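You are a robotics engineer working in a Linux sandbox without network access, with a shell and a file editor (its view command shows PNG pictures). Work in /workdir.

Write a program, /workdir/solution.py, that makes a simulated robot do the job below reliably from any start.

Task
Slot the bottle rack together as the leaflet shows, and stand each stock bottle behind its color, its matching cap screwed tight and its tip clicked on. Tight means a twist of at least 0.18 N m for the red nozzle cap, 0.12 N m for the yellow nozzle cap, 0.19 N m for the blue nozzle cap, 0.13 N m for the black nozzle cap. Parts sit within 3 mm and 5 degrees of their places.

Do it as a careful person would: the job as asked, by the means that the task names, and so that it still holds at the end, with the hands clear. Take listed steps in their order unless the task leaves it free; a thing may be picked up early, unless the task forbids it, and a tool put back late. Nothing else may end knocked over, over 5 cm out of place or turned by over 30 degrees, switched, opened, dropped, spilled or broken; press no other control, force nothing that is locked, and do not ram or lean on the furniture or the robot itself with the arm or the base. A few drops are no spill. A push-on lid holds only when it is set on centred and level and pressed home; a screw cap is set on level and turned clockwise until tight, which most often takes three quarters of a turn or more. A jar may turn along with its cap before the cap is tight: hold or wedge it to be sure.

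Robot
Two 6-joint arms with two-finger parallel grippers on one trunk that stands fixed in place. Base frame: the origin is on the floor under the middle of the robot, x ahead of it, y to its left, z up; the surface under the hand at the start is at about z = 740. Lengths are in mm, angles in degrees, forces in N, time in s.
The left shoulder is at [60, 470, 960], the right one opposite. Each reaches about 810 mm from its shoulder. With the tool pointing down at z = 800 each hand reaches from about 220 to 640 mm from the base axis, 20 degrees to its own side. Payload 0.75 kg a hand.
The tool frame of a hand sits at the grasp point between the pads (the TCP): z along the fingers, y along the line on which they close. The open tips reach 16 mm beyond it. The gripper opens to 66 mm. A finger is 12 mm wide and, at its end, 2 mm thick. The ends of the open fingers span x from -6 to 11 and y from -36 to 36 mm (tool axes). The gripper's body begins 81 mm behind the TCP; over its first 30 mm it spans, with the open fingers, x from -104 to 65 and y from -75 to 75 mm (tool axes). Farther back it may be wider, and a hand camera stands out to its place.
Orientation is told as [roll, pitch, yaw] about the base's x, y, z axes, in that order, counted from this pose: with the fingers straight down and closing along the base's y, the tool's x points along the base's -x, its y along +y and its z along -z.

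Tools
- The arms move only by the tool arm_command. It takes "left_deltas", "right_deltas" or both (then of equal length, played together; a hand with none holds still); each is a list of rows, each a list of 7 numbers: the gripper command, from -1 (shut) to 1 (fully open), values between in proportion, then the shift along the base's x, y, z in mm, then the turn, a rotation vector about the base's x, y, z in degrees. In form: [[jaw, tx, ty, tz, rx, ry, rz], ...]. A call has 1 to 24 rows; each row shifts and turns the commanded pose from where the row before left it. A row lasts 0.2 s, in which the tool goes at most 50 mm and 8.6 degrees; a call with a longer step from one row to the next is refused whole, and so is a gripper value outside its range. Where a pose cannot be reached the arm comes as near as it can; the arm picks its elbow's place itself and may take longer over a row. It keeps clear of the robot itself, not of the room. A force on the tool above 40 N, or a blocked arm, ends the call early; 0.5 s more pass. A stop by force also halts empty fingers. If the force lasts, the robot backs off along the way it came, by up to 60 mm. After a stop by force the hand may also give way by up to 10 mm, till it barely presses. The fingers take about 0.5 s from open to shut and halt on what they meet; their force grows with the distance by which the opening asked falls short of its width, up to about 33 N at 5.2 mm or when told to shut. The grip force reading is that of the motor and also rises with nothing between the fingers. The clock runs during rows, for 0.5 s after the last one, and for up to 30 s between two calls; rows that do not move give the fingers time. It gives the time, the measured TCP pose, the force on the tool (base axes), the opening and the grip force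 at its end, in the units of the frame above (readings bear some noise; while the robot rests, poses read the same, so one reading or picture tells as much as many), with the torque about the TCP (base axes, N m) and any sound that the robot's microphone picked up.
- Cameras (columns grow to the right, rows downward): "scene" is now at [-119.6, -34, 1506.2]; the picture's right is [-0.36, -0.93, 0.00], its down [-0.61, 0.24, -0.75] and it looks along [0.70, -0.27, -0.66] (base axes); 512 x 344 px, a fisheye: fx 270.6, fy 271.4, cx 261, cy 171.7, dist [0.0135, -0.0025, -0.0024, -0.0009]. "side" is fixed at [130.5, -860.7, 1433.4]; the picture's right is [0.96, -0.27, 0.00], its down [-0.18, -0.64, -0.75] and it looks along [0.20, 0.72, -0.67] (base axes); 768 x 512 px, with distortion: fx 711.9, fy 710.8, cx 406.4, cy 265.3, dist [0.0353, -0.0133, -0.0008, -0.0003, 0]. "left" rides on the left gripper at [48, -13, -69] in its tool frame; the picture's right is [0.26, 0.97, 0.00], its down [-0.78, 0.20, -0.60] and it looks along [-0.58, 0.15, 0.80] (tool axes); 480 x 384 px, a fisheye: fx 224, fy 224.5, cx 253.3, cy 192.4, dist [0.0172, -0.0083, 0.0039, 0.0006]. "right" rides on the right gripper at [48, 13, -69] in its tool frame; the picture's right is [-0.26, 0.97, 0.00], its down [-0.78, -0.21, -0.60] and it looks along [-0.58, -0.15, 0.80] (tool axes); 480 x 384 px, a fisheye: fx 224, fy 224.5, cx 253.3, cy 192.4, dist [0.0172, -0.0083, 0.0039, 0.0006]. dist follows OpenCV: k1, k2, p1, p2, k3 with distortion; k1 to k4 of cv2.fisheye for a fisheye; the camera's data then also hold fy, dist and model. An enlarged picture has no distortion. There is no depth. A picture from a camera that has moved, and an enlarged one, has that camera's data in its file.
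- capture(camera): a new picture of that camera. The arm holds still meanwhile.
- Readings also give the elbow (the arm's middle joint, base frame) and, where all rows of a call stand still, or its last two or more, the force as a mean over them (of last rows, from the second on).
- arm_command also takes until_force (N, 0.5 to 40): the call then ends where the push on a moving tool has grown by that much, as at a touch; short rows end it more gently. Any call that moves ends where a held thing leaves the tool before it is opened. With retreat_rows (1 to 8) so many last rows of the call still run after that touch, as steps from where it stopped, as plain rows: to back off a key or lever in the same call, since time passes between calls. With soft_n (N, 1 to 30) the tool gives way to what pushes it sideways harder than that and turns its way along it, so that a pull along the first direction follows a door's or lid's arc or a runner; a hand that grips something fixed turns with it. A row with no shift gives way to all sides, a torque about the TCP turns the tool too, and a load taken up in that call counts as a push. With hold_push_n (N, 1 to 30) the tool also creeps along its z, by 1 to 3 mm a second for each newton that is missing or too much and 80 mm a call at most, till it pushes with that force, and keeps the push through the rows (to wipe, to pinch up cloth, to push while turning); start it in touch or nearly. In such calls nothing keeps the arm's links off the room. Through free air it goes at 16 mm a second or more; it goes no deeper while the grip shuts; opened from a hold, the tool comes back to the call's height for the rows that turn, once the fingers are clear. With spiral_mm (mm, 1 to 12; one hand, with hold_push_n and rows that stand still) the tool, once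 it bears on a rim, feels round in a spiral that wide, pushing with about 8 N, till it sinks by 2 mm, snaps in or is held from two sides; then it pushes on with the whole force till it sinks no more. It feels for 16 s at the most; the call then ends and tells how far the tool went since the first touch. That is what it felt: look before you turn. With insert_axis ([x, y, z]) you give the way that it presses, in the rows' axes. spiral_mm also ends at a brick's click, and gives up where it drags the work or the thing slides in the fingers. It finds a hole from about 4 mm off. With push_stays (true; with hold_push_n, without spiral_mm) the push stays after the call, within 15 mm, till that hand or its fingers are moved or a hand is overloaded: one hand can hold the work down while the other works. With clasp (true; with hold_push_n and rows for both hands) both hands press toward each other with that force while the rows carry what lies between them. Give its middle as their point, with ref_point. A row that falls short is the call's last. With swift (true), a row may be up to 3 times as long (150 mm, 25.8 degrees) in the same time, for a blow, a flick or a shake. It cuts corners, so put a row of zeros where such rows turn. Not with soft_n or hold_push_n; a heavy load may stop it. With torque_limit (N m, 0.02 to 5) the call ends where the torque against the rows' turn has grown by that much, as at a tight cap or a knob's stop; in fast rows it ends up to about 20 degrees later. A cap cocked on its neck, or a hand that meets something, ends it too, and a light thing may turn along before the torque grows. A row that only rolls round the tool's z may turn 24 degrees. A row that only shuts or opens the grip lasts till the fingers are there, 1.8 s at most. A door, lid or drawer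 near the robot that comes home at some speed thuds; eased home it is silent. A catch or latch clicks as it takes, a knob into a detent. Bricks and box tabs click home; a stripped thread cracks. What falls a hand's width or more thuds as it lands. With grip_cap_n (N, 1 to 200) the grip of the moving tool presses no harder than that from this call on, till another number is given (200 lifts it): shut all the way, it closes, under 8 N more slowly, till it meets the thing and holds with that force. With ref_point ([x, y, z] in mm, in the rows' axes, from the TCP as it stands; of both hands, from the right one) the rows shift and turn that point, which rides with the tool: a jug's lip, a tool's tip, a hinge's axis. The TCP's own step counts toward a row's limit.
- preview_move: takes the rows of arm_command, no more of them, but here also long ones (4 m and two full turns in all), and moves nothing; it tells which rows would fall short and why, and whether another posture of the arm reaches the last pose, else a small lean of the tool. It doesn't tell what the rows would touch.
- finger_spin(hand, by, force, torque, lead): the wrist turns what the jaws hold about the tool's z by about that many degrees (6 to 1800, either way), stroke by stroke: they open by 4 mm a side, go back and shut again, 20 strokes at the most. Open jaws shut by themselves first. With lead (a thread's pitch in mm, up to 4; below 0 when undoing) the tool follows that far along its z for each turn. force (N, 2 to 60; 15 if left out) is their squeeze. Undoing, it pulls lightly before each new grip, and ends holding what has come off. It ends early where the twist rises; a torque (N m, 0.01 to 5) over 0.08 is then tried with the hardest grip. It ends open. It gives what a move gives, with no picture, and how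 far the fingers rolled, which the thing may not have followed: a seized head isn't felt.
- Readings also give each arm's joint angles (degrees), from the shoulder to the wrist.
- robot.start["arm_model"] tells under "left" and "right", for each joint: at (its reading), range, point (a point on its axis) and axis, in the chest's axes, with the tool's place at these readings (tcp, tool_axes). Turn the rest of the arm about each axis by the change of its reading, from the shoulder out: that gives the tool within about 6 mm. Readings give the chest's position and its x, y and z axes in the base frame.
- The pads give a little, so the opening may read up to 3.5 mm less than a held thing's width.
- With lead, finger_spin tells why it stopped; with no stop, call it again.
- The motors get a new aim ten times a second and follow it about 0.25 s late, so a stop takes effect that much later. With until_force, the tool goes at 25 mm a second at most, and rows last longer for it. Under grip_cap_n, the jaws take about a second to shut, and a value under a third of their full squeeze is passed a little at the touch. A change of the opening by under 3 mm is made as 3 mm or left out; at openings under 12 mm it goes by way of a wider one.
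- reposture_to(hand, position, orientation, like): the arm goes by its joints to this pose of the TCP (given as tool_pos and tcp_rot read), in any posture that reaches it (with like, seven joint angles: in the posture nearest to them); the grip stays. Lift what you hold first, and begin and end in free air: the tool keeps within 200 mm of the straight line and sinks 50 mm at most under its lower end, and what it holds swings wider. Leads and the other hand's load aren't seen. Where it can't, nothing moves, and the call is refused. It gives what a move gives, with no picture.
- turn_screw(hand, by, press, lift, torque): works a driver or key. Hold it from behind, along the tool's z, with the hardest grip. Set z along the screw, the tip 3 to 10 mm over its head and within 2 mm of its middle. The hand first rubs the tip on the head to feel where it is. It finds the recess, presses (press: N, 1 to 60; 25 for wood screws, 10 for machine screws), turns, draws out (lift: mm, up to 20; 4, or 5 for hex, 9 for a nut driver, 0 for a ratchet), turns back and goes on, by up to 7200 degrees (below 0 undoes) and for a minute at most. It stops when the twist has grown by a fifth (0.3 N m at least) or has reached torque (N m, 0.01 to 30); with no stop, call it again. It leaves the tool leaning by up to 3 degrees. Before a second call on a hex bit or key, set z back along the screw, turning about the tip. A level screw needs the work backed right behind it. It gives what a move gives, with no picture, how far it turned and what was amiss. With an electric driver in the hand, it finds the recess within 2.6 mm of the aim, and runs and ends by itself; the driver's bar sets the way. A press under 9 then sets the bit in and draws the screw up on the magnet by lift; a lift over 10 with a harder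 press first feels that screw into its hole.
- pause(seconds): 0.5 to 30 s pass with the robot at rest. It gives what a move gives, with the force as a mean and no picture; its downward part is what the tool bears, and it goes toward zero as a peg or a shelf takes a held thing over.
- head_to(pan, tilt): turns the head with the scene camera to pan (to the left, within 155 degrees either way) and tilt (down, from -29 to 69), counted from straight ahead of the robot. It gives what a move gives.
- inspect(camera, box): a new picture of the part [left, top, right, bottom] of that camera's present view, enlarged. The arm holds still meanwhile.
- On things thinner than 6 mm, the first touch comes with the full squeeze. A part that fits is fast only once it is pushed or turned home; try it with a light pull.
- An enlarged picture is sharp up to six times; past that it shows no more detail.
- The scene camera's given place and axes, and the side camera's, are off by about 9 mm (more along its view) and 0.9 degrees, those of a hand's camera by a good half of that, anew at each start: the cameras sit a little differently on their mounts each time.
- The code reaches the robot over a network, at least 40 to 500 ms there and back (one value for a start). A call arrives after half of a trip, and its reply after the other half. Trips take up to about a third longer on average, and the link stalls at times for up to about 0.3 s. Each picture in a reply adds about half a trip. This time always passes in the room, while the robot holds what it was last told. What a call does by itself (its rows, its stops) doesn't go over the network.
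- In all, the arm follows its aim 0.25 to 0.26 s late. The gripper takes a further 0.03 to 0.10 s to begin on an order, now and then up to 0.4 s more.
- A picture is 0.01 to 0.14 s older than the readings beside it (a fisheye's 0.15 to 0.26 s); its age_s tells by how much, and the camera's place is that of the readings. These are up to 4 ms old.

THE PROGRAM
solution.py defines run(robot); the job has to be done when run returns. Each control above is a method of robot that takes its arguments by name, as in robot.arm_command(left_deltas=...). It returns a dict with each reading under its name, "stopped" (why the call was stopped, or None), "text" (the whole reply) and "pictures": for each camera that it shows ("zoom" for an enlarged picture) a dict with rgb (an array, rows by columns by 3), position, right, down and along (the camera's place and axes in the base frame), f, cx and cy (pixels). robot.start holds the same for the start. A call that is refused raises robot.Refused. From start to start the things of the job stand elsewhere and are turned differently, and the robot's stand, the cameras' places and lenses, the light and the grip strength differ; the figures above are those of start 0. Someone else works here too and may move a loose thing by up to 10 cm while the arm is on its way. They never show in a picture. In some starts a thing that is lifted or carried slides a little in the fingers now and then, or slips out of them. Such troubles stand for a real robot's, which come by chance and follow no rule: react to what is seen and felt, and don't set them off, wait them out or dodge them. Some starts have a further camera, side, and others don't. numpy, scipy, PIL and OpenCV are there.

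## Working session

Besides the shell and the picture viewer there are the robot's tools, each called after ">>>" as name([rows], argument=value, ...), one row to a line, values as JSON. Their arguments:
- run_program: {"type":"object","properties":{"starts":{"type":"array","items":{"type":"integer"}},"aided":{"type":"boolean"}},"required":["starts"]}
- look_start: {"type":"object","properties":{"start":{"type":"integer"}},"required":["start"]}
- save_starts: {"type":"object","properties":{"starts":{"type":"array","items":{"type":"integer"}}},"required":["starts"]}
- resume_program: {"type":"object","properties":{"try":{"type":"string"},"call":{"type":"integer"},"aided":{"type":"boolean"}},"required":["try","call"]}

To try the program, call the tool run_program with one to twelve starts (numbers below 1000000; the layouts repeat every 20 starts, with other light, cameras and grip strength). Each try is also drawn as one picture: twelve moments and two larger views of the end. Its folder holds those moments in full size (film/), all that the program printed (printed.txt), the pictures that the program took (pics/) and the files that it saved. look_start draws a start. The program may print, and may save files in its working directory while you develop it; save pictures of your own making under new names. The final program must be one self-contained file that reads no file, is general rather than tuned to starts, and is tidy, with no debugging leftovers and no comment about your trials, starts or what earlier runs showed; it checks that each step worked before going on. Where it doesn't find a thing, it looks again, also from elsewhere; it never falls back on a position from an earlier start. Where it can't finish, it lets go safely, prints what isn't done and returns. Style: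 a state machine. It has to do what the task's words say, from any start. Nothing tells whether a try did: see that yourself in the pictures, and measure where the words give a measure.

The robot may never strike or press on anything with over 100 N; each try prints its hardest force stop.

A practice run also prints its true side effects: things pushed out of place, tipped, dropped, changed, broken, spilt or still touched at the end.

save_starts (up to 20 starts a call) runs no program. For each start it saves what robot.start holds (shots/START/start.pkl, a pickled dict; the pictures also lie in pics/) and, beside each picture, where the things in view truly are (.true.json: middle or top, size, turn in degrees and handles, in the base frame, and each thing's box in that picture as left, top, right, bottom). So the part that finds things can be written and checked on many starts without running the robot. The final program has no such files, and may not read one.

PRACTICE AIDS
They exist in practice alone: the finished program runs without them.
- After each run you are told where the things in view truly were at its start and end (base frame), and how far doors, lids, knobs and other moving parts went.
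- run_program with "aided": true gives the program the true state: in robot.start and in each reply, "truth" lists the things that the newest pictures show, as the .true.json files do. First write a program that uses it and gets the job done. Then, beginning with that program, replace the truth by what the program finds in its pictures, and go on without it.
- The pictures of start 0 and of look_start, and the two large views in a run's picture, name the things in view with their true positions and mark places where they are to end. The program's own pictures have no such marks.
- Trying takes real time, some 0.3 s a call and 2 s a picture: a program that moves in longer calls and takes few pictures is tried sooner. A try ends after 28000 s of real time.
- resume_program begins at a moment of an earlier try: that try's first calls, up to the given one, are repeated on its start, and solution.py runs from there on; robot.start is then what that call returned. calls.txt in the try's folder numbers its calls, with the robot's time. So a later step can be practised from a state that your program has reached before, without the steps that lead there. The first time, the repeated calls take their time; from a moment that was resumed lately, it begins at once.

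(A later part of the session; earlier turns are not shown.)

```bash
cd /workdir; cat src/a_geom.py src/b_shapes.py
```

```text
import functools
import math
import numpy as np
import cv2
from scipy.linalg import block_diag
from scipy.spatial import ConvexHull
from scipy.spatial.transform import Rotation

DOWN = np.diag([-1.0, 1.0, -1.0])
UP = np.array([0.0, 0.0, 1.0])


def vec(*values):
    return np.array(values, float)


def unit(v):
    return np.asarray(v, float) / np.linalg.norm(v)


def turn(rotvec_deg):
    return cv2.Rodrigues(np.radians(np.asarray(rotvec_deg, float)))[0]


def rotvec(R):
    return Rotation.from_matrix(R).as_rotvec(degrees=True)


def rot_z(deg):
    c, s = math.cos(math.radians(deg)), math.sin(math.radians(deg))
    return np.array([[c, -s, 0], [s, c, 0], [0, 0, 1.0]])


def rot_y(deg):
    c, s = math.cos(math.radians(deg)), math.sin(math.radians(deg))
    return np.array([[c, 0, s], [0, 1.0, 0], [-s, 0, c]])


def rot_x(deg):
    c, s = math.cos(math.radians(deg)), math.sin(math.radians(deg))
    return np.array([[1.0, 0, 0], [0, c, -s], [0, s, c]])


def pose(p=(0, 0, 0), R=None):
    T = np.eye(4)
    T[:3, 3] = p
    if R is not None:
        T[:3, :3] = R
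    return T


def inv(T):
    return pose(-T[:3, :3].T @ T[:3, 3], T[:3, :3].T)


def apply(T, points):
    return np.asarray(points, float) @ T[:3, :3].T + T[:3, 3]


def shifted(T, d):
    return pose(T[:3, 3] + d, T[:3, :3])


def wrap(deg):
    return (deg + 180.0) % 360.0 - 180.0


def heading(v):
    return math.degrees(math.atan2(v[1], v[0]))


def angle_between(a, b):
    return math.degrees(math.acos(np.clip(unit(a) @ unit(b), -1, 1)))


def tool_rotation(yaw, lean=0.0):
    """Fingers down, leaning by `lean` toward the heading `yaw`; the camera trails that heading."""
    return rot_z(yaw) @ rot_y(-lean) @ DOWN


class Chain:
    """Kinematics of one arm: waist, shoulder, elbow and a spherical wrist."""

    def __init__(self, model, chest):
        used = [0, 1, 3, 4, 5, 6]
        point, axis = np.array(model["point"]), np.array(model["axis"])
        self.limits = np.array(model["range"])[used]
        self.shoulder = point[1] + chest
        self.side = math.copysign(1.0, axis[0][2])
        upper = point[3] - point[1]
        self.upper = np.linalg.norm(upper)
        self.fore = np.linalg.norm(point[5] - point[3])
        self.hand = np.linalg.norm(np.array(model["tcp"]) - point[5])
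        ahead = rot_z(self.side * model["at"][0])[:, 0]
        self.crook = math.degrees(math.atan2(upper @ ahead, upper[2])) - model["at"][1]

    def frames(self, q):
        """Elbow, wrist and tool pose at the joint angles q."""
        waist = rot_z(self.side * q[0])
        elbow = self.shoulder + waist @ rot_y(q[1] + self.crook)[:, 2] * self.upper
        fore = waist @ rot_y(q[1] + q[2])
        wrist = elbow + fore[:, 2] * self.fore
        R = fore @ rot_z(self.side * q[3]) @ rot_y(q[4]) @ rot_z(self.side * q[5])
        return elbow, wrist, pose(wrist + R[:, 2] * self.hand, R)

    def forward(self, q):
        return self.frames(q)[2]

    def solve(self, T, near=None):
        """Joint angles (elbow up, forearm rolled by under 90 degrees) for the tool pose T, or None."""
        d = T[:3, 3] - T[:3, 2] * self.hand - self.shoulder
        r, span = math.hypot(d[0], d[1]), np.linalg.norm(d)
        bend = (span ** 2 - self.upper ** 2 - self.fore ** 2) / (2 * self.upper * self.fore)
        if abs(bend) >= 1:
            return None
        bend = math.acos(bend)
        lift = math.atan2(r, d[2]) - math.atan2(self.fore * math.sin(bend), self.upper + self.fore * math.cos(bend))
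        q = np.zeros(6)
        q[0] = self.side * heading(d)
        q[1] = math.degrees(lift) - self.crook
        q[2] = math.degrees(bend) + self.crook
        W = (rot_z(self.side * q[0]) @ rot_y(q[1] + q[2])).T @ T[:3, :3]
        q[3] = self.side * math.degrees(math.atan2(W[1, 2], W[0, 2]))
        q[4] = math.degrees(math.acos(np.clip(W[2, 2], -1, 1)))
        q[5] = self.side * math.degrees(math.atan2(W[2, 1], -W[2, 0]))
        if abs(q[3]) > 90:
            q[3:] = wrap(q[3] + 180), -q[4], wrap(q[5] + 180)
        if near is not None:
            q[5] = near[5] + wrap(q[5] - near[5])
        return q

    def jacobian(self, q):
        """Tool shift (mm) and turn (degrees) for one degree of each joint."""
        T = self.forward(q)
        J = np.zeros((6, 6))
        for j in range(6):
            U = self.forward(q + 0.01 * np.eye(6)[j])
            J[:, j] = np.r_[U[:3, 3] - T[:3, 3], rotvec(U[:3, :3] @ T[:3, :3].T)] / 0.01
        return J


def read_pose(reply, hand):
    roll, pitch, yaw = reply[hand + "_tcp_rot"]
    return pose(reply[hand + "_tool_pos"], rot_z(yaw) @ rot_y(pitch) @ rot_x(roll) @ DOWN)


def read_joints(reply, hand):
    return np.array(reply[hand + "_joint angles"], float)[[0, 1, 3, 4, 5, 6]]


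def pose_angles(T):
    return Rotation.from_matrix(T[:3, :3] @ DOWN).as_euler("xyz", degrees=True)


# ---------------------------------------------------------------- solid models

PINE, WALNUT, RED, YELLOW, BLUE, BLACK, WHITE, TABLE, OPEN, SHEEN = range(10)
COLORS = {"red": RED, "yellow": YELLOW, "blue": BLUE, "black": BLACK}


class Faceted:
    """A union of convex pieces, with the straight edges that a camera can follow."""

    def __init__(self, material, pieces, edges, step=2.0):
        self.material = material
        width = max(len(piece) for piece in pieces)
        self.planes = np.array([list(piece) + [piece[0]] * (width - len(piece)) for piece in pieces], np.float32)
        points, tangents = [], []
        for a, b in edges:
            a, b = vec(*a), vec(*b)
            n = max(1, int(np.linalg.norm(b - a) / step))
            points += [a + (b - a) * (i + 0.5) / n for i in range(n)]
            tangents += [(b - a) / n] * n
        self.points, self.tangents = np.array(points), np.array(tangents)
        corners = np.array(edges, float).reshape(-1, 3)
        self.middle = (corners.min(0) + corners.max(0)) / 2
        self.radius = np.linalg.norm(corners - self.middle, axis=1).max() + 2

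    def outline(self, eye):
        return self.points, self.tangents

    def cast(self, eye, rays):
        """Distance to the first hit, and its material and normal."""
        normals = self.planes[..., :3]
        slope = (rays.astype(np.float32) @ normals.reshape(-1, 3).T).reshape(len(rays), *normals.shape[:2])
        slope[np.abs(slope) < 1e-7] = 1e-7
        t = (self.planes[..., 3] - normals @ eye).astype(np.float32) / slope
        entries = np.where(slope < 0, t, -np.inf)
        enter = entries.max(2)
        leave = np.where(slope > 0, t, np.inf).min(2)
        enter = np.where((enter < leave) & (enter > 0), enter, np.inf)
        rows, piece = np.arange(len(rays)), enter.argmin(1)
        return enter[rows, piece], np.full(len(rays), self.material), normals[piece, entries[rows, piece].argmax(1)]


def box_planes(low, high):
    return [(*(-np.eye(3)[k]), -low[k]) for k in range(3)] + [(*np.eye(3)[k], high[k]) for k in range(3)]


def notched_plate(half, y, z, top=(), bottom=(), bevel=0.25):
    """Pieces and edges of a plate along x; each notch is (middle, width, depth)."""
    notches = sorted([(*n, True) for n in top] + [(*n, False) for n in bottom])
    pieces, start = [], -half
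    for middle, width, depth, on_top in notches:
        pieces.append(box_planes((start, y[0], z[0]), (middle - width / 2, y[1], z[1])))
        low, high = (z[0], z[1] - depth) if on_top else (z[0] + depth, z[1])
        pieces.append(box_planes((middle - width / 2 - 1, y[0], low), (middle + width / 2 + 1, y[1], high)))
        start = middle + width / 2
    pieces.append(box_planes((start, y[0], z[0]), (half, y[1], z[1])))
    end, z0, z1 = half - bevel, z[0] + bevel, z[1] - bevel
    ring = [(-end, z0)]
    for middle, width, depth in sorted(bottom):
        w = width / 2 + bevel
        ring += [(middle - w, z0), (middle - w, z0 + depth), (middle + w, z0 + depth), (middle + w, z0)]
    ring += [(end, z0), (end, z1)]
    for middle, width, depth in sorted(top, reverse=True):
        w = width / 2 + bevel
        ring += [(middle + w, z1), (middle + w, z1 - depth), (middle - w, z1 - depth), (middle - w, z1)]
    ring.append((-end, z1))
    faces = (y[0] + bevel, y[1] - bevel)
    edges = [((a[0], face, a[1]), (b[0], face, b[1])) for a, b in zip(ring, ring[1:] + ring[:1]) for face in faces]
    edges += [((x, faces[0], h), (x, faces[1], h)) for x, h in ring]
    return pieces, edges


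class Turned:
    """A body of revolution about z. Each profile row is radius, height, the material up to
    the next row, and whether the circle there shows as an edge."""

    def __init__(self, profile, step=1.0):
        self.profile, self.step = profile, step
        table = np.array(profile, float)
        self.r0, self.z0, self.r1, self.z1 = table[:-1, 0], table[:-1, 1], table[1:, 0], table[1:, 1]
        self.materials = table[:-1, 2].astype(int)
        self.middle = vec(0, 0, (table[:, 1].min() + table[:, 1].max()) / 2)
        self.radius = np.hypot(table[:, 0], table[:, 1] - self.middle[2]).max() + 2
        points, tangents = [], []
        for r, z, _, shows in profile:
            if shows:
                n = int(2 * math.pi * r / step)
                a = np.arange(n) * 2 * math.pi / n
                points.append(np.c_[r * np.cos(a), r * np.sin(a), np.full(n, z)])
                tangents.append(np.c_[-np.sin(a), np.cos(a), np.zeros(n)] * step)
        self.points, self.tangents = np.vstack(points), np.vstack(tangents)

    def outline(self, eye):
        points, tangents = [self.points], [self.tangents]
        bearing, distance = math.atan2(eye[1], eye[0]), math.hypot(eye[0], eye[1]) + 1e-9
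        for r0, z0, r1, z1 in zip(self.r0, self.z0, self.r1, self.z1):
            if z1 - z0 < 0.5:
                continue
            grazing = (r0 + (r1 - r0) * (eye[2] - z0) / (z1 - z0)) / distance
            if abs(grazing) < 1:
                n = max(1, int(math.hypot(r1 - r0, z1 - z0) / self.step))
                for a in (bearing - math.acos(grazing), bearing + math.acos(grazing)):
                    low, high = vec(r0 * math.cos(a), r0 * math.sin(a), z0), vec(r1 * math.cos(a), r1 * math.sin(a), z1)
                    points.append(low + np.outer((np.arange(n) + 0.5) / n, high - low))
                    tangents.append(np.tile((high - low) / n, (n, 1)))
        return np.vstack(points), np.vstack(tangents)

    def cast(self, eye, rays):
        dr, dz = self.r1 - self.r0, self.z1 - self.z0
        dz = np.where(np.abs(dz) < 0.01, 0.01, dz)
        k = dr / dz
        base, rate = self.r0 + k * (eye[2] - self.z0), rays[:, 2:] * k
        a = (rays[:, :2] ** 2).sum(1)[:, None] - rate ** 2
        b = (rays[:, :2] @ eye[:2])[:, None] - rate * base
        square = b * b - a * (eye[:2] @ eye[:2] - base ** 2)
        root = np.sqrt(np.maximum(square, 0))
        t = np.stack([-b - root, -b + root]) / np.where(np.abs(a) < 1e-12, 1e-12, a)
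        share = (eye[2] + t * rays[:, 2:] - self.z0) / dz
        t = np.where((square > 0) & (share >= 0) & (share <= 1) & (t > 0), t, np.inf).min(0)
        part = t.argmin(1)
        t = t[np.arange(len(rays)), part]
        outward = eye[:2] + rays[:, :2] * np.where(np.isfinite(t), t, 0)[:, None]
        outward /= np.linalg.norm(outward, axis=1, keepdims=True) + 1e-9
        normal = np.c_[outward * dz[part, None], -dr[part]] / np.hypot(dr, dz)[part, None]
        return t, self.materials[part], normal


def hull_planes(points):
    return [(*row[:3], -row[3]) for row in np.unique(ConvexHull(points).equations.round(5), axis=0)]


@functools.lru_cache(maxsize=64)
def fingers_shape(opening, margin=0.0):
    """Both fingers in the tool's frame, fattened outward by `margin`."""
    pieces, edges = [], []
    for side in (-1, 1):
        def section(back):
            inner = opening / 2 - 0.2 + 0.09 * back
            outer = inner + 1.15 + 0.303 * back
            near, far = 8.93 + 0.216 * back, -1.0 - 0.343 * back
            return [(x, side * y, FINGER_END - back) for x, y in ((near, inner), (far, inner), (far, outer), (near, outer))]

        end = section(0)
        knuckle = [(x, side * (opening / 2 + y), z) for y in (4.5, 27)
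                   for x, z in ((18, -27), (30, -41), (33.5, -48), (30, -56), (24, -80), (-24, -80), (-24, -45))]
        for corners in (end + section(66), knuckle):
            pieces.append([(*p[:3], p[3] + (margin if p[1] * side > -0.9 else 0)) for p in hull_planes(corners)])
        edges += [(end[0], end[1]), (end[3], section(30)[3]), (end[1], section(52)[1])]
    shape = Faceted(BLACK, pieces, edges, step=1.0)
    shape.middle, shape.radius = vec(0, 0, -30), 200.0
    return shape


FINGER_END, FINGER_MIDDLE = 16.0, 4.0
PITCH, SLOT, HALF_SPAN = 57.0, 6.8, 28.5
FLOOR_TOP, GROOVE_FLOOR, RACK_TOP = 12.0, 9.0, 62.0
STATIONS = [PITCH * k for k in range(-2, 3)]
DIVIDER_HEIGHT, RAIL_HEIGHT, BOTTLE_HEIGHT, CAP_HEIGHT, TIP_HEIGHT = 53.0, 50.0, 102.5, 33.5, 18.7


def rack_base_shape():
    floor = notched_plate(132, (-48, 48), (0, FLOOR_TOP), top=[(x, SLOT, FLOOR_TOP - GROOVE_FLOOR) for x in STATIONS])
    wall = notched_plate(132, (HALF_SPAN - 3, HALF_SPAN + 3), (FLOOR_TOP, RACK_TOP), top=[(x, SLOT, 25.7) for x in STATIONS])
    return Faceted(PINE, floor[0] + wall[0], floor[1] + wall[1])


def bottle_shape(c):
    return Turned([(0, 0, WHITE, 0), (21.5, 0, WHITE, 0), (23.5, 2, WHITE, 0), (23.5, 12, c, 1), (23.5, 76, WHITE, 1),
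                   (23.5, 81, WHITE, 0), (20.5, 86, WHITE, 0), (12.8, 90, WHITE, 0), (12.8, BOTTLE_HEIGHT, WHITE, 0),
                   (11.9, BOTTLE_HEIGHT, BLACK, 1), (0, BOTTLE_HEIGHT - 0.1, BLACK, 0)])


def cap_shape(c):
    return Turned([(0, 0, c, 0), (16.2, 0, c, 1), (16.2, 13, c, 1), (7.2, 13, c, 0), (4.6, 18.5, c, 0), (3, 18.5, c, 0),
                   (3, 27, c, 0), (1.7, CAP_HEIGHT, c, 1), (0, CAP_HEIGHT, c, 0)], step=0.6)


def tip_shape(c):
    return Turned([(0, 0, c, 0), (6.25, 0, c, 1), (6.25, 15, c, 0), (5.6, 17, c, 0), (4.2, TIP_HEIGHT - 0.2, c, 1),
                   (0, TIP_HEIGHT, c, 0)], step=0.5)


BASE = rack_base_shape()
DIVIDER = Faceted(WALNUT, *notched_plate(44, (-3, 3), (0, DIVIDER_HEIGHT), [(-HALF_SPAN, SLOT, 28)], [(HALF_SPAN, SLOT, 28.3)]), step=1.0)
RAIL = Faceted(PINE, *notched_plate(132, (-3, 3), (0, RAIL_HEIGHT), bottom=[(x, SLOT, 24.5) for x in STATIONS]), step=1.5)
BOTTLE = {name: bottle_shape(c) for name, c in COLORS.items()}
CAP = {name: cap_shape(c) for name, c in COLORS.items()}
TIP = {name: tip_shape(c) for name, c in COLORS.items()}
```

```bash
cd /workdir; cat src/c_vision.py
```

```text
# ---------------------------------------------------------------- pictures

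class View:
    """One picture with its lens; T is the camera's place as the robot reports it."""

    def __init__(self, picture, cast=(0.0, 0.0)):
        self.rgb = np.ascontiguousarray(picture["rgb"])
        self.height, self.width = self.rgb.shape[:2]
        u, _, vt = np.linalg.svd(np.c_[picture["right"], picture["down"], picture["along"]])
        self.T = pose(picture["position"], u @ vt)
        self.focal = vec(picture["f"], picture.get("fy", picture["f"]))
        self.centre = vec(picture["cx"], picture["cy"])
        self.fisheye = picture.get("model") == "fisheye"
        self.dist = np.array(picture["dist"], float) if self.fisheye else None
        smooth = cv2.GaussianBlur(self.rgb.astype(np.float32), (0, 0), 0.6)
        red, green, blue = np.moveaxis(np.log(smooth + 8), 2, 0)
        light = (red + green + blue) / 3
        self.level = float(np.percentile(light[::3, ::3], 90))
        self.features = np.dstack([red - green - cast[0], blue - green - cast[1], light - self.level]).astype(np.float32)
        self.tones = smooth

    def bent(self, theta):
        s = theta * theta
        k = self.dist
        return theta * (1 + s * (k[0] + s * (k[1] + s * (k[2] + s * k[3]))))

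    def project(self, P):
        """Pixels of points given in the camera's frame."""
        if self.fisheye:
            r = np.hypot(P[..., 0], P[..., 1]) + 1e-9
            scale = self.bent(np.minimum(np.arctan2(r, P[..., 2]), 1.5)) / r
        else:
            scale = 1 / np.maximum(P[..., 2], 1e-3)
        return P[..., :2] * scale[..., None] * self.focal + self.centre

    def rays(self, uv):
        xy = (np.asarray(uv, float) - self.centre) / self.focal
        r = np.hypot(xy[..., 0], xy[..., 1]) + 1e-9
        theta = np.arctan(r)
        if self.fisheye:
            theta = r.copy()
            for _ in range(4):
                theta += r - self.bent(theta)
        return np.concatenate([xy * (np.sin(theta) / r)[..., None], np.cos(theta)[..., None]], -1)

    def shows(self, uv, margin=3):
        inside = (uv[..., 0] >= margin) & (uv[..., 0] < self.width - margin)
        inside &= (uv[..., 1] >= margin) & (uv[..., 1] < self.height - margin)
        if self.fisheye and self.width < 500:
            inside &= np.linalg.norm(uv - self.centre, axis=-1) < 228 - margin
        return inside

    def sample(self, image, uv):
        grid = uv.reshape(-1, uv.shape[-2], 2).astype(np.float32)
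        out = cv2.remap(image, grid[..., 0], grid[..., 1], cv2.INTER_LINEAR, borderMode=cv2.BORDER_REPLICATE)
        return out.reshape(*uv.shape[:-1], -1)

    @property
    def odds(self):
        if not hasattr(self, "_odds"):
            self._odds = material_odds(self.features, self.tones > 246)
        return self._odds

    def odds_at(self, uv, material):
        u = np.clip(np.rint(uv[..., 0]).astype(int), 0, self.width - 1)
        v = np.clip(np.rint(uv[..., 1]).astype(int), 0, self.height - 1)
        return self.odds[v, u, material]


# Mean and spread of each material in log(red/green), log(blue/green) and log brightness.
PALETTE = np.array([
    [0.20, -0.33, -0.30, 0.09, 0.13, 0.40],
    [0.40, -0.22, -1.10, 0.12, 0.13, 0.40],
    [1.15, 0.00, -0.95, 0.35, 0.18, 0.50],
    [0.20, -1.40, -0.70, 0.15, 0.50, 0.50],
    [-0.55, 0.70, -0.80, 0.25, 0.30, 0.50],
    [0.00, 0.00, -1.70, 0.10, 0.10, 0.45],
    [0.01, -0.02, -0.15, 0.04, 0.06, 0.35],
    [-0.08, 0.07, -0.35, 0.04, 0.05, 0.30]], np.float32)


def material_odds(features, burnt):
    """For each pixel, the chance of each material; a burnt-out channel gives only a bound."""
    out = np.empty(features.shape[:2] + (len(PALETTE),), np.float32)
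    glare = np.nonzero(burnt.any(-1))
    red, green, blue = burnt[glare].T
    may_be_higher, may_be_lower = np.c_[red, blue, red & False], np.c_[green, green, red | True]
    for k, row in enumerate(PALETTE):
        miss = (features - row[:3]) / row[3:]
        out[..., k] = (1 + (miss ** 2).sum(-1) / 6) ** -4.5 / row[3:].prod()
        miss = miss[glare]
        miss = np.where(np.where(miss < 0, may_be_higher, may_be_lower), 0.3 * miss, miss)
        out[..., k][glare] = (1 + (miss ** 2).sum(-1) / 6) ** -4.5 * (1.0 if k in (PINE, WHITE) else 0.1)
    return out / out.sum(-1, keepdims=True)


def colour_cast(picture):
    """The camera's tint, taken from the bright, nearly grey pixels."""
    view = View(picture)
    a, b, light = view.features[view.tones.max(-1) < 250].T
    bright = light > np.percentile(light, 80)
    tint = vec(0.03, -0.05)
    for reach in (0.2, 0.12, 0.06):
        grey = bright & (np.hypot(a - tint[0], b - tint[1]) < reach)
        if grey.sum() > 50:
            tint = vec(np.median(a[grey]), np.median(b[grey]))
    return tint


# ---------------------------------------------------------------- fitting models to pictures

class Body:
    """Rigidly joined shapes at the pose T. `spread` is the doubt about that pose, in mm and
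    degrees along the base axes, or None for a body that only hides others."""

    def __init__(self, parts, T, spread=None, rides=False):
        self.parts = parts if isinstance(parts, list) else [(parts, np.eye(4))]
        self.T, self.rides = T.copy(), rides
        self.spread = None if spread is None else np.array(spread, float)
        self.seen, self.agreement, self.doubt = 0, 0.0, None


def trace(bodies, eye, rays):
    """Distance, material, normal and body index of what each ray meets first."""
    depth, material = np.full(len(rays), np.inf), np.full(len(rays), OPEN)
    normal, owner = np.zeros((len(rays), 3)), np.full(len(rays), -1)
    for index, body in enumerate(bodies):
        for shape, place in body.parts:
            T = body.T @ place
            to_middle = apply(T, shape.middle) - eye
            gap = to_middle @ to_middle - shape.radius ** 2
            near = np.flatnonzero(rays @ to_middle > math.sqrt(gap)) if gap > 0 else np.arange(len(rays))
            if len(near):
                t, m, n = shape.cast(apply(inv(T), eye), rays[near] @ T[:3, :3])
                first = t < depth[near]
                hit = near[first]
                depth[hit], material[hit], normal[hit], owner[hit] = t[first], m[first], n[first] @ T[:3, :3].T, index
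    return depth, material, normal, owner


def visible_edges(view, camera, bodies, index, spacing=4.0, most=700):
    """Points of a body's edges that the view shows, with the materials on their two sides."""
    body, eye, to_camera = bodies[index], camera[:3, 3], inv(camera)
    points, tangents = [], []
    for shape, place in body.parts:
        T = body.T @ place
        p, t = shape.outline(apply(inv(T), eye))
        points.append(apply(T, p))
        tangents.append(t @ T[:3, :3].T)
    P, tangent = np.vstack(points), np.vstack(tangents)
    local = apply(to_camera, P)
    uv = view.project(local)
    along = view.project(apply(to_camera, P + tangent)) - uv
    length = np.linalg.norm(along, axis=1) + 1e-9
    share = np.minimum(length / spacing, 1) * view.shows(uv) * (local[:, 2] > 5)
    share *= min(1, 2 * most / max(share.sum(), 1))
    keep = np.flatnonzero(np.diff(np.floor(np.r_[0, np.cumsum(share)])) > 0)
    P, uv = P[keep], uv[keep]
    across = np.c_[-along[keep, 1], along[keep, 0]] / length[keep, None]
    distance = np.linalg.norm(P - eye, axis=1)
    reach = np.maximum(1.3, 0.75 * view.focal[0] / distance)[:, None]
    rays = view.rays(np.vstack([uv - reach * across, uv + reach * across])) @ camera[:3, :3].T
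    depth, material, normal, owner = (a.reshape(2, len(P), *a.shape[1:]) for a in trace(bodies, eye, rays))
    on_body = (owner == index) & (np.abs(depth - distance) < 12)
    clear = (depth > distance - 1.5) | (on_body & (depth > distance - 6))
    crease = (material[0] != material[1]) | ((normal[0] * normal[1]).sum(-1) < 0.6)
    ends = rays.reshape(2, len(P), 3) * np.minimum(depth, 1e4)[..., None]
    crease |= (np.abs(((ends[0] - ends[1]) * normal).sum(-1)) > 1.5).any(0)
    glancing = (material == WALNUT) & (np.abs((normal * rays.reshape(2, len(P), 3)).sum(-1)) < 0.22)
    material[glancing] = SHEEN
    good = (on_body & ~glancing).any(0) & clear.all(0) & crease
    return {"local": apply(inv(body.T), P[good]), "across": across[good], "material": material[:, good],
            "rise": normal[1, good, 2] - normal[0, good, 2]}


def edge_evidence(view, uv, edges, reach):
    """How much each offset along the normals looks like the expected edge."""
    across, (left, right) = edges["across"], edges["material"]
    offsets = np.arange(-reach - 3, reach + 3.5)
    line = uv[:, None] + offsets[:, None] * across[:, None]
    sideways = across[:, None, ::-1] * (1, -1)
    tones = sum(view.sample(view.tones, line + k * sideways) for k in (-1, 0, 1)) / 3
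    change = (tones[:, 4:-2] - tones[:, 2:-4]) / ((tones[:, 5:-1] + tones[:, 1:-5]) / 2 + 12)
    light = change.mean(-1)
    strength = np.sqrt(light ** 2 + 2.0 * ((change - light[..., None]) ** 2).sum(-1))
    steep = np.linalg.norm(tones[:, 4:-2] - tones[:, 2:-4], axis=-1)

    def fits(own, other):
        chance = view.odds_at(line, np.minimum(np.where(own == OPEN, other, own), TABLE)[:, None])
        return np.where((own == SHEEN)[:, None], 0.7, np.where((own == OPEN)[:, None], 1 - chance, chance))

    before, after = fits(left, right), fits(right, left)
    sides = (0.06 + (before[:, :-6] + before[:, 1:-5]) / 2) * (0.06 + (after[:, 6:] + after[:, 5:-1]) / 2)
    same = (left == right)[:, None]
    wrong_way = same & (np.abs(edges["rise"]) > 0.6)[:, None] & (light * edges["rise"][:, None] < 0)
    score = sides * np.where(wrong_way, 0.3, 1.0) * strength / (strength + 0.12) * np.where(same, 0.7, 1.0)
    peak = np.zeros_like(steep, bool)
    peak[:, 1:-1] = (steep[:, 1:-1] >= steep[:, :-2]) & (steep[:, 1:-1] > steep[:, 2:])
    peak &= (strength > 0.03) & view.shows(line[:, 3:-3], 2)
    curve = np.ones_like(steep)
    curve[:, 1:-1] = 2 * steep[:, 1:-1] - steep[:, :-2] - steep[:, 2:]
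    place = offsets[3:-3] + np.gradient(steep, axis=1) / np.maximum(curve, 1e-6)
    return np.where(peak, score, 0.0), np.where(peak, place, 0.0)


def skew_rows(gradient, arm):
    """Derivative of gradient . dP for a shift (mm) and a turn (degrees) with lever `arm`."""
    return np.c_[gradient, np.radians(np.cross(arm, gradient))]


def nudged(T, step, pivot):
    R = turn(step[3:])
    return pose(pivot + R @ (T[:3, 3] - pivot) + step[:3], R @ T[:3, :3])


def deviation(T, reference):
    return np.r_[T[:3, 3] - reference[:3, 3], rotvec(T[:3, :3] @ reference[:3, :3].T)]


def refine(views, camera, bodies, doubt=None, reaches=(8, 4, 2.5), anchors=None, noise=1.0):
    """Moves the camera and the free bodies until their edges lie on those in the views. `doubt` is the
    covariance of the camera, or of the camera and all free bodies. Returns the camera's pose and the
    new covariance of all of them; each free body gets its pose and a verdict."""
    free = [k for k, body in enumerate(bodies) if body.spread is not None]
    anchors = list(anchors or [camera] + [bodies[k].T for k in free])
    size = 6 * (len(free) + 1)
    prior = np.diag(np.concatenate([np.full(6, 1e-3)] + [bodies[k].spread for k in free]) ** 2)
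    if doubt is not None:
        prior[:len(doubt), :len(doubt)] = doubt
    prior = np.linalg.inv(prior)
    normal = prior
    for reach in reaches:
        found = []
        for k in free:
            bodies[k].seen, bodies[k].agreement = 0, 0.0
        for view in views:
            zoom = max(1.0, view.focal[0] / 400) if len(views) > 1 else 1.0
            for slot, k in enumerate(free, 1):
                edges = visible_edges(view, camera, bodies, k)
                if len(edges["local"]):
                    uv = view.project(apply(inv(camera) @ bodies[k].T, edges["local"]))
                    found.append((view, zoom, slot, edges, uv, *edge_evidence(view, uv, edges, math.ceil(reach * zoom) + 1)))
        for width in reach * vec(0.6, 0.45, 0.3, 0.25):
            normal = prior.copy()
            poses = [camera] + [bodies[k].T for k in free]
            offset = np.concatenate([deviation(T, anchor) for T, anchor in zip(poses, anchors)])
            pull = -prior @ offset
            verdicts = []
            for view, zoom, slot, edges, uv, score, place in found:
                body, across = bodies[free[slot - 1]], edges["across"]
                P = apply(body.T, edges["local"])
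                local = apply(inv(camera), P)
                now = view.project(local)
                miss = place - ((now - uv) * across).sum(1)[:, None]
                weight = score * np.exp(-0.5 * (miss / (width * zoom)) ** 2)
                rows, best = np.arange(len(P)), weight.argmax(1)
                miss, trust = miss[rows, best], weight[rows, best] / (weight.sum(1) + 0.08)
                verdicts.append((body, len(P), ((np.abs(miss) < 1.5 * zoom) & (score[rows, best] > 0.1)).sum()))
                gradient = np.stack([((view.project(local + 0.01 * e) - now) * across).sum(1) for e in np.eye(3)], 1)
                gradient = gradient @ camera[:3, :3].T / 0.01
                J = np.zeros((len(P), size))
                J[:, 6 * slot:6 * slot + 6] = skew_rows(gradient, P - body.T[:3, 3])
                if not body.rides:
                    J[:, :6] = -skew_rows(gradient, P - camera[:3, 3])
                w = trust / (noise * zoom * max(1.0, width)) ** 2
                normal += (J.T * w) @ J
                pull += (J.T * w) @ miss
            step = np.linalg.solve(normal, pull)
            for slot, k in enumerate(free, 1):
                bodies[k].T = nudged(bodies[k].T, step[6 * slot:6 * slot + 6], bodies[k].T[:3, 3])
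            moved = nudged(camera, step[:6], camera[:3, 3])
            carry = moved @ inv(camera)
            for k, body in enumerate(bodies):
                if body.rides:
                    body.T = carry @ body.T
                    if k in free:
                        anchors[free.index(k) + 1] = carry @ anchors[free.index(k) + 1]
            camera = moved
        for body, count, matched in verdicts:
            body.agreement = (body.agreement * body.seen + matched) / (body.seen + count)
            body.seen += count
    covariance = np.linalg.inv(normal)
    for slot, k in enumerate(free, 1):
        bodies[k].doubt = covariance[6 * slot:6 * slot + 6, 6 * slot:6 * slot + 6]
    return camera, covariance


def patches(view, camera, bodies, indices, count=260):
    """Points just inside the outlines of some bodies (sign 1) and just outside (sign -1)."""
    points, materials, signs = [], [], []
    for k in indices:
        edges = visible_edges(view, camera, bodies, k)
        P = apply(bodies[k].T, edges["local"])
        if not len(P):
            continue
        uv, distance = view.project(apply(inv(camera), P)), np.linalg.norm(P - camera[:3, 3], axis=1)
        scale = np.maximum(view.focal[0] / distance, 1.0)[:, None]
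        for side in (-1, 1):
            for mm in (1.5, 5.0):
                rays = view.rays(uv + side * mm * scale * edges["across"]) @ camera[:3, :3].T
                depth, material, _, owner = trace(bodies, camera[:3, 3], rays)
                own = edges["material"][int(side < 0)]
                inside = (owner == k) & (material != WHITE)
                outside = (owner < 0) & (own < WHITE)
                use = inside | outside
                points.append((camera[:3, 3] + rays * np.where(inside, depth, distance)[:, None])[use])
                materials.append(np.where(inside, material, own)[use])
                signs.append(np.where(inside, 1.0, -1.0)[use])
    if not points or not sum(map(len, points)):
        return np.zeros((0, 3)), np.zeros(0, int), np.zeros(0)
    points, materials, signs = np.vstack(points), np.concatenate(materials), np.concatenate(signs)
    keep = np.random.default_rng(0).permutation(len(points))[:count]
    return points[keep], materials[keep], signs[keep]


def search(view, camera, marks, pivot, doubt, rounds=5, tries=900):
    """The shift and turn about `pivot`, drawn from the covariance `doubt`, that best lays the
    marks on their colours; and the share of marks that then agree."""
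    points, materials, signs = marks
    if len(points) < 8:
        return np.zeros(6), 0.0
    rng = np.random.default_rng(1)
    weights = np.where(signs > 0, 1 / max((signs > 0).sum(), 1), -1 / max((signs < 0).sum(), 1))
    root, inverse = np.linalg.cholesky(doubt), np.linalg.inv(doubt)
    parents, scale = np.zeros((1, 6)), 1.0
    for _ in range(rounds):
        steps = parents[rng.integers(len(parents), size=tries)] + scale * rng.standard_normal((tries, 6)) @ root.T
        steps[:len(parents)] = parents
        R = Rotation.from_rotvec(steps[:, 3:], degrees=True).as_matrix()
        moved = (points - pivot) @ R.transpose(0, 2, 1) + (pivot + steps[:, None, :3] - camera[:3, 3])
        uv = view.project((moved @ camera[:3, :3]).astype(np.float32))
        agree = np.where(view.shows(uv, 0), view.odds_at(uv, materials), 0.3) @ weights
        order = np.argsort(-agree + 0.004 * ((steps @ inverse) * steps).sum(1))
        parents, scale = steps[order[:10]], scale * 0.45
    return parents[0], float(agree[order[0]])
```

```bash
cd /workdir; cat src/d_arm.py src/e_world.py
```

```text
# ---------------------------------------------------------------- arms

FULL_OPENING = 66.0
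ROW_MM, ROW_DEG, ROWS = 49.0, 8.5, 24
FRICTION = vec(0.24, 0.71, 0.44, 0.12, 0.13, 0.33)
SAG = vec(0.0, -1.1, -0.65, 0.0, 0.0, 0.0)
GIVE = vec(0.0, 0.19, 0.23, 0.0, 0.9, 0.0)
# What the readings may be off by: six joint offsets, shift and tilt of the shoulder, the camera's seat.
ARM_DOUBT = vec(0.8, 0.7, 0.6, 2.5, 1.5, 2.5, 3, 3, 4, 0.5, 0.5, 4, 4, 4.5, 0.4, 0.4, 0.4)


class Trouble(Exception):
    """A step did not work out; the state machine decides what to do next."""


class Link:
    """The robot's controls, with the newest readings and the sounds heard."""

    def __init__(self, robot):
        self.robot, self.reading = robot, robot.start

    def call(self, control, **arguments):
        try:
            reply = getattr(self.robot, control)(**arguments)
        except self.robot.Refused as refusal:
            raise Trouble(f"{control} was refused: {refusal}")
        if "left_tool_pos" in reply:
            self.reading = reply
        return reply


class Arm:
    """One arm. Poses are true ones: the readings corrected by `error`, which the cameras calibrate."""

    def __init__(self, link, name):
        start = link.robot.start
        self.link, self.name = link, name
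        self.chain = Chain(start["arm_model"][name], vec(*start["chest position"]))
        self.mount = inv(read_pose(start, name)) @ View(start["pictures"][name]).T
        self.cast = colour_cast(start["pictures"][name])
        self.error, self.doubt = np.zeros(len(ARM_DOUBT)), ARM_DOUBT
        self.jaw, self.held, self.grip = 1.0, None, None
        self.sag, self.way = SAG.copy(), np.zeros(6)
        self.aim, self.goal = self.q + self.sag, self.q

    @property
    def q(self):
        joints = read_joints(self.link.reading, self.name)
        exact = self.chain.solve(read_pose(self.link.reading, self.name), joints)
        return exact if exact is not None and np.abs(exact - joints).max() < 2 else joints

    def read(self, what):
        return self.link.reading[f"{self.name}_{what}"]

    def footing(self, error):
        return nudged(np.eye(4), np.r_[error[6:11], 0], self.chain.shoulder)

    def tool(self, q=None, error=None):
        error = self.error if error is None else error
        return self.footing(error) @ self.chain.forward((self.q if q is None else q) + error[:6])

    def eye(self, error=None):
        """The camera in the tool's frame."""
        return nudged(self.mount, (self.error if error is None else error)[11:], self.mount[:3, 3])

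    def camera(self, view, error=None):
        return self.tool(error=error) @ self.eye(error)

    def solve(self, T, near=None):
        q = self.chain.solve(inv(self.footing(self.error)) @ T, near)
        return None if q is None else q - self.error[:6]

    def comfortable(self, q):
        """Clear of the joints' limits, of a stretched elbow and of a straight wrist."""
        return (q is not None and self.chain.crook + 16 < q[2] < 160 and q[1] < 66 and abs(q[3]) < 80
                and 12 < abs(q[4]) and -98 < q[4] < 120 and abs(q[5]) < 170)

    def rows(self, aims):
        rows, now = [], self.chain.forward(self.aim)
        for aim in aims:
            then = self.chain.forward(aim)
            step = deviation(then, now)
            n = int(max(np.linalg.norm(step[:3]) / ROW_MM, np.linalg.norm(step[3:]) / ROW_DEG)) + 1
            rows += [[float(self.jaw), *map(float, step / n)]] * n
            now = then
        return rows

    def send(self, aims, **options):
        """Plays the joint aims. Returns why the arm stopped early, or None."""
        rows = self.rows(aims)
        calls = math.ceil(len(rows) / ROWS)
        for k in range(calls):
            part = rows[k * len(rows) // calls:(k + 1) * len(rows) // calls]
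            stopped = self.link.call("arm_command", **{self.name + "_deltas": part}, **options)["stopped"]
            if stopped:
                self.lose_track()
                return stopped
        self.aim = aims[-1]
        return None

    def lose_track(self):
        """After a stop, the arm aims at where it stands."""
        self.aim, self.goal, self.way = self.q, self.q, np.zeros(6)

    def follow(self, path, touching=False, **options):
        """Goes through the joint angles of the path, leading each joint by its sag and friction."""
        aims, aim, last, way = [], self.aim, self.goal if touching else self.q, self.way
        for q in path:
            moves = np.abs(q - last) > 0.03
            way = np.where(moves, np.sign(q - last), way)
            aim = np.where(moves, q + self.sag + way * FRICTION, aim)
            last = np.where(moves, q, last)
            aims.append(aim)
        before = self.q
        stopped = self.send(aims, **options)
        if not stopped:
            self.way, self.goal = way, last
            if not touching:
                driven = np.abs(last - before) > 0.03
                self.sag = self.sag + np.where(driven, 0.6, 0.0) * np.clip(last - self.q, -1, 1)
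        return stopped

    def line(self, start, end, near, pace=40.0):
        """Joint angles along a straight line, in steps of at most `pace`; None where the arm can't."""
        swing = rotvec(end[:3, :3] @ start[:3, :3].T)
        ahead = [unit(T[:3, 1] * (1, 1, 0) + 1e-9) for T in (start, end)]
        short = wrap(heading(ahead[1]) - heading(ahead[0])) if np.linalg.norm(swing) > 30 else 0.0
        for about_z in (short, short - math.copysign(360, short)):
            tilt = rotvec(rot_z(-about_z) @ end[:3, :3] @ start[:3, :3].T)
            shift = end[:3, 3] - start[:3, 3]
            n = int(max(np.linalg.norm(shift) / pace, (abs(about_z) + np.linalg.norm(tilt)) / 8.0)) + 1
            path, q = [], near
            for share in np.arange(1, n + 1) / n:
                T = pose(start[:3, 3] + shift * share, rot_z(about_z * share) @ turn(tilt * share) @ start[:3, :3])
                before, q = q, self.solve(T, q)
                if q is None or np.abs(q - before).max() > 40 or abs(q[5]) > 173:
                    break
                path.append(q)
            else:
                return path
        return None

    def route(self, poses, pace=40.0, near=None):
        near = self.q if near is None else near
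        path, start = [], self.tool(near)
        for end in poses:
            leg = self.line(start, end, near, pace)
            if leg is None:
                return None
            path, start, near = path + leg, end, leg[-1]
        return path

    def move(self, *poses, pace=40.0, touching=False, **options):
        """Straight lines through the poses; in touch with something, from the last goal on."""
        path = self.route(poses, pace, self.goal if touching else None)
        if path is None:
            raise Trouble(f"the {self.name} arm can't get to {poses[-1][:3, 3].round()}")
        return self.follow(path + path[-1:], touching, **options)

    def bearing(self, q, force):
        """The aim with which the tool, held up at q, bears straight down with that force."""
        torque = np.degrees(self.chain.jacobian(q)[2]) * -force / 1000
        way = np.where(np.abs(GIVE * torque) > 0.1, np.sign(torque), self.way)
        return q + self.sag + GIVE * torque + way * FRICTION

    def settle(self, T, within=0.5, point=(0, 0, 0), tries=6):
        """Corrects until `point` of the tool is that near its place, seen from above. Returns the miss."""
        for attempt in range(tries + 1):
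            now = self.tool()
            miss = apply(T, point) - apply(now, point)
            twist = rotvec(T[:3, :3] @ now[:3, :3].T)
            if attempt == tries or (np.hypot(*miss[:2]) < within and abs(miss[2]) < 1 + 2 * within
                                    and np.abs(twist).max() < 0.3 + within):
                return miss
            J = self.chain.jacobian(self.q)
            J[:3] += np.radians(np.cross(J[3:].T, now[:3, :3] @ vec(*point))).T
            weight = vec(1, 1, 0.3, 0.6, 0.6, 1.0)
            stiff = vec(1.5, 2.0, 1.5, 0.3, 0.3, 0.3) * (np.linalg.norm(miss) < 2.5)
            A = np.vstack([J * weight[:, None], np.diag(stiff)])
            step = np.linalg.lstsq(A, np.r_[np.r_[miss, twist] * weight, np.zeros(6)], rcond=None)[0]
            self.follow([self.q + step])

    def set_opening(self, opening, **options):
        self.jaw = float(np.clip(2 * opening / FULL_OPENING - 1, -1, 1))
        return self.send([self.aim], **options)

    def repost(self, T):
        """Goes to T by the joints, which also tells exactly where the arm aims."""
        aim = self.solve(T) + SAG
        target = self.chain.forward(aim)
        self.link.call("reposture_to", hand=self.name, position=target[:3, 3].tolist(),
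                       orientation=pose_angles(target).tolist(), like=np.insert(aim, 2, 0.0).tolist())
        self.aim, self.goal, self.sag, self.way = aim, self.q, SAG.copy(), np.zeros(6)

    def picture(self):
        return View(self.link.call("capture", camera=self.name)["pictures"][self.name], self.cast)

    def fingers(self):
        return Body(fingers_shape(round(max(self.read("opening"), 0.5)), 1.0), self.tool(), rides=True)


class Head:
    """The scene camera."""

    def __init__(self, link):
        self.link, self.cast = link, colour_cast(link.robot.start["pictures"]["scene"])
        self.error, self.doubt = np.zeros(6), vec(6, 6, 10, 0.7, 0.7, 0.7)
        self.whole = None

    def camera(self, view, error=None):
        return view.T @ nudged(np.eye(4), self.error if error is None else error, np.zeros(3))

    def picture(self):
        self.whole = View(self.link.call("capture", camera="scene")["pictures"]["scene"], self.cast)
        return self.whole

    def closeup(self, point, size):
        """An enlarged picture of `size` mm about the point."""
        view = self.whole
        local = apply(inv(self.camera(view)), point)
        half = min(size / 2 * view.focal[0] / np.linalg.norm(local), view.height / 2)
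        u, v = np.clip(view.project(local), half, (view.width - half, view.height - half))
        box = [int(u - half), int(v - half), int(u + half), int(v + half)]
        return View(self.link.call("inspect", camera="scene", box=box)["pictures"]["zoom"], self.cast)


# ---------------------------------------------------------------- what stands where

TABLE_TOP, MAT_TOP = 740.0, 748.0
PLANAR = [0, 1, 5]
CAMERA_SLACK = np.diag(vec(0.5, 0.5, 0.5, 0.15, 0.15, 0.15) ** 2)


def upright(T, z):
    return pose((T[0, 3], T[1, 3], z), rot_z(heading(T[:3, 0])))


def covariance(spread, R=np.eye(3), lever=np.zeros(3)):
    """The covariance, in the base axes, of a pose that shifts along and turns about the axes R,
    which meet `lever` away from it."""
    axes = block_diag(R, R)
    axes[:3, 3:] = np.radians(np.cross(R.T, lever)).T
    return axes @ np.diag(np.square(spread)) @ axes.T


class Thing:
    """A part of the job. It stands by itself at `own`, or sits on a host at `seat`."""

    def __init__(self, kind, colour, shape, T):
        self.kind, self.colour, self.shape = kind, colour, shape
        self.name = f"{colour} {kind}" if colour else kind
        self.own, self.floor = T, T[2, 3]
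        self.host, self.seat, self.riders = None, None, []
        self.round = isinstance(shape, Turned)

    @property
    def T(self):
        return self.own if self.host is None else self.host.T @ self.seat

    def mount(self, host, seat):
        self.unmount()
        self.host, self.seat = host, seat
        host.riders.append(self)

    def unmount(self):
        if self.host is not None:
            self.own = self.T
            self.host.riders.remove(self)
            self.host = None

    def parts(self):
        """Its shape and those of all that it carries."""
        return [(self.shape, np.eye(4))] + [(shape, rider.seat @ place) for rider in self.riders for shape, place in rider.parts()]


def in_sight(view, camera, T, shape, farthest=1500.0):
    local = apply(inv(camera) @ T, shape.middle)
    distance = np.linalg.norm(local)
    slack = 0.6 * shape.radius * view.focal[0] / max(distance, 1.0)
    return local[2] > -shape.radius and distance < farthest and bool(view.shows(view.project(local), -slack))


def matched(bodies):
    return sum(body.seen * (body.agreement - 0.4) for body in bodies if body.spread is not None)


class Survey:
    """A Kalman filter over the errors of arms and head and the places of the untouched things."""

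    def __init__(self, eyes, things):
        self.blocks, spreads = {}, []
        for owner in eyes + things:
            spread = owner.doubt if owner in eyes else vec(30, 30, 0.01 if owner.round else 6)
            self.blocks[owner] = np.arange(len(spread)) + sum(map(len, spreads))
            spreads.append(spread)
        self.P = np.diag(np.concatenate(spreads) ** 2)

    def correct(self, H, S, offset, posterior):
        gain = self.P @ H.T @ np.linalg.inv(S)
        step = gain @ offset
        self.P = self.P - gain @ (S - posterior) @ gain.T
        for owner, block in self.blocks.items():
            if isinstance(owner, Thing):
                owner.own = pose(owner.own[:3, 3] + (*step[block][:2], 0), rot_z(step[block][2]) @ owner.own[:3, :3])
            else:
                owner.error = owner.error + step[block]

    def seat_camera(self, arm, view):
        """Finds how the camera sits on the hand, from the outline of the open fingers."""
        block, expected = self.blocks[arm][11:], arm.eye()
        H = np.eye(len(self.P))[block]
        S = H @ self.P @ H.T + 1e-3 * np.eye(6)
        fingers = Body(fingers_shape(round(arm.read("opening"), 1)), np.eye(4), np.full(6, 0.01))
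        step, _ = search(view, expected, patches(view, expected, [fingers], [0]), expected[:3, 3], S, rounds=6)
        camera = inv(nudged(np.eye(4), step, expected[:3, 3])) @ expected
        camera, posterior = refine([view], camera, [fingers], S, (6, 3, 2), [expected, np.eye(4)], noise=1.5)
        if fingers.agreement < 0.5:
            return False
        self.correct(H, S, deviation(camera, expected), posterior[:6, :6])
        return True

    def absorb(self, eye, view, things, farthest=1500.0):
        """Takes in one picture. Returns the things that it confirmed."""
        expected = eye.camera(view)
        around = [thing for thing in things if in_sight(view, expected, thing.T, thing.shape)]
        marks = [thing for thing in around if thing in self.blocks and in_sight(view, expected, thing.T, thing.shape, farthest)]
        lever = np.stack([deviation(eye.camera(view, eye.error + 0.01 * e), expected) / 0.01 for e in np.eye(len(eye.error))], 1)
        starts = [expected]
        while marks:
            H = np.zeros((6 * len(marks) + 6, len(self.P)))
            H[:6, self.blocks[eye]] = lever
            for slot, thing in enumerate(marks, 1):
                H[6 * slot + np.array(PLANAR), self.blocks[thing]] = 1
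            S = H @ self.P @ H.T + block_diag(CAMERA_SLACK, *[covariance(footing_spread(thing, 0.3, 0.2)) for thing in marks])

            def scene(camera):
                bodies = [Body(thing.shape, thing.T, np.ones(6) if thing in marks else None) for thing in marks + [t for t in around if t not in marks]]
                if isinstance(eye, Arm):
                    bodies.append(eye.fingers())
                    bodies[-1].T = camera @ inv(expected) @ bodies[-1].T
                return bodies

            if len(starts) == 1:
                spread = S[:6, :6] + np.diag([S[6, 6], S[7, 7], 1, 0, 0, 0]).clip(0, 150)
                step, _ = search(view, expected, patches(view, expected, scene(expected), range(len(marks))), expected[:3, 3], spread, rounds=7)
                starts.append(inv(nudged(np.eye(4), step, expected[:3, 3])) @ expected)
            fits = []
            for start in starts:
                bodies = scene(start)
                fits.append((bodies, *refine([view], start, bodies, S, (10, 6, 4, 2.5), [expected] + [t.T for t in marks], noise=2.0)))
            bodies, camera, posterior = max(fits, key=lambda fit: matched(fit[0]))
            good = [thing for thing, body in zip(marks, bodies) if body.seen >= 8 and body.agreement > 0.6]
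            if len(good) == len(marks):
                offset = np.concatenate([deviation(camera, expected)] + [deviation(b.T, t.T) for t, b in zip(marks, bodies)])
                if offset @ np.linalg.solve(S, offset) > 60 + 8 * len(marks):
                    return []
                self.correct(H, S, offset, posterior)
                return marks
            marks, starts = good, [camera, expected]
        return []


def footing_spread(thing, shift, twist):
    """How far a standing thing may be from where it is thought to be."""
    return vec(shift, shift, 0.5, 0.3, 0.3, 0.01 if thing.round else twist)
```

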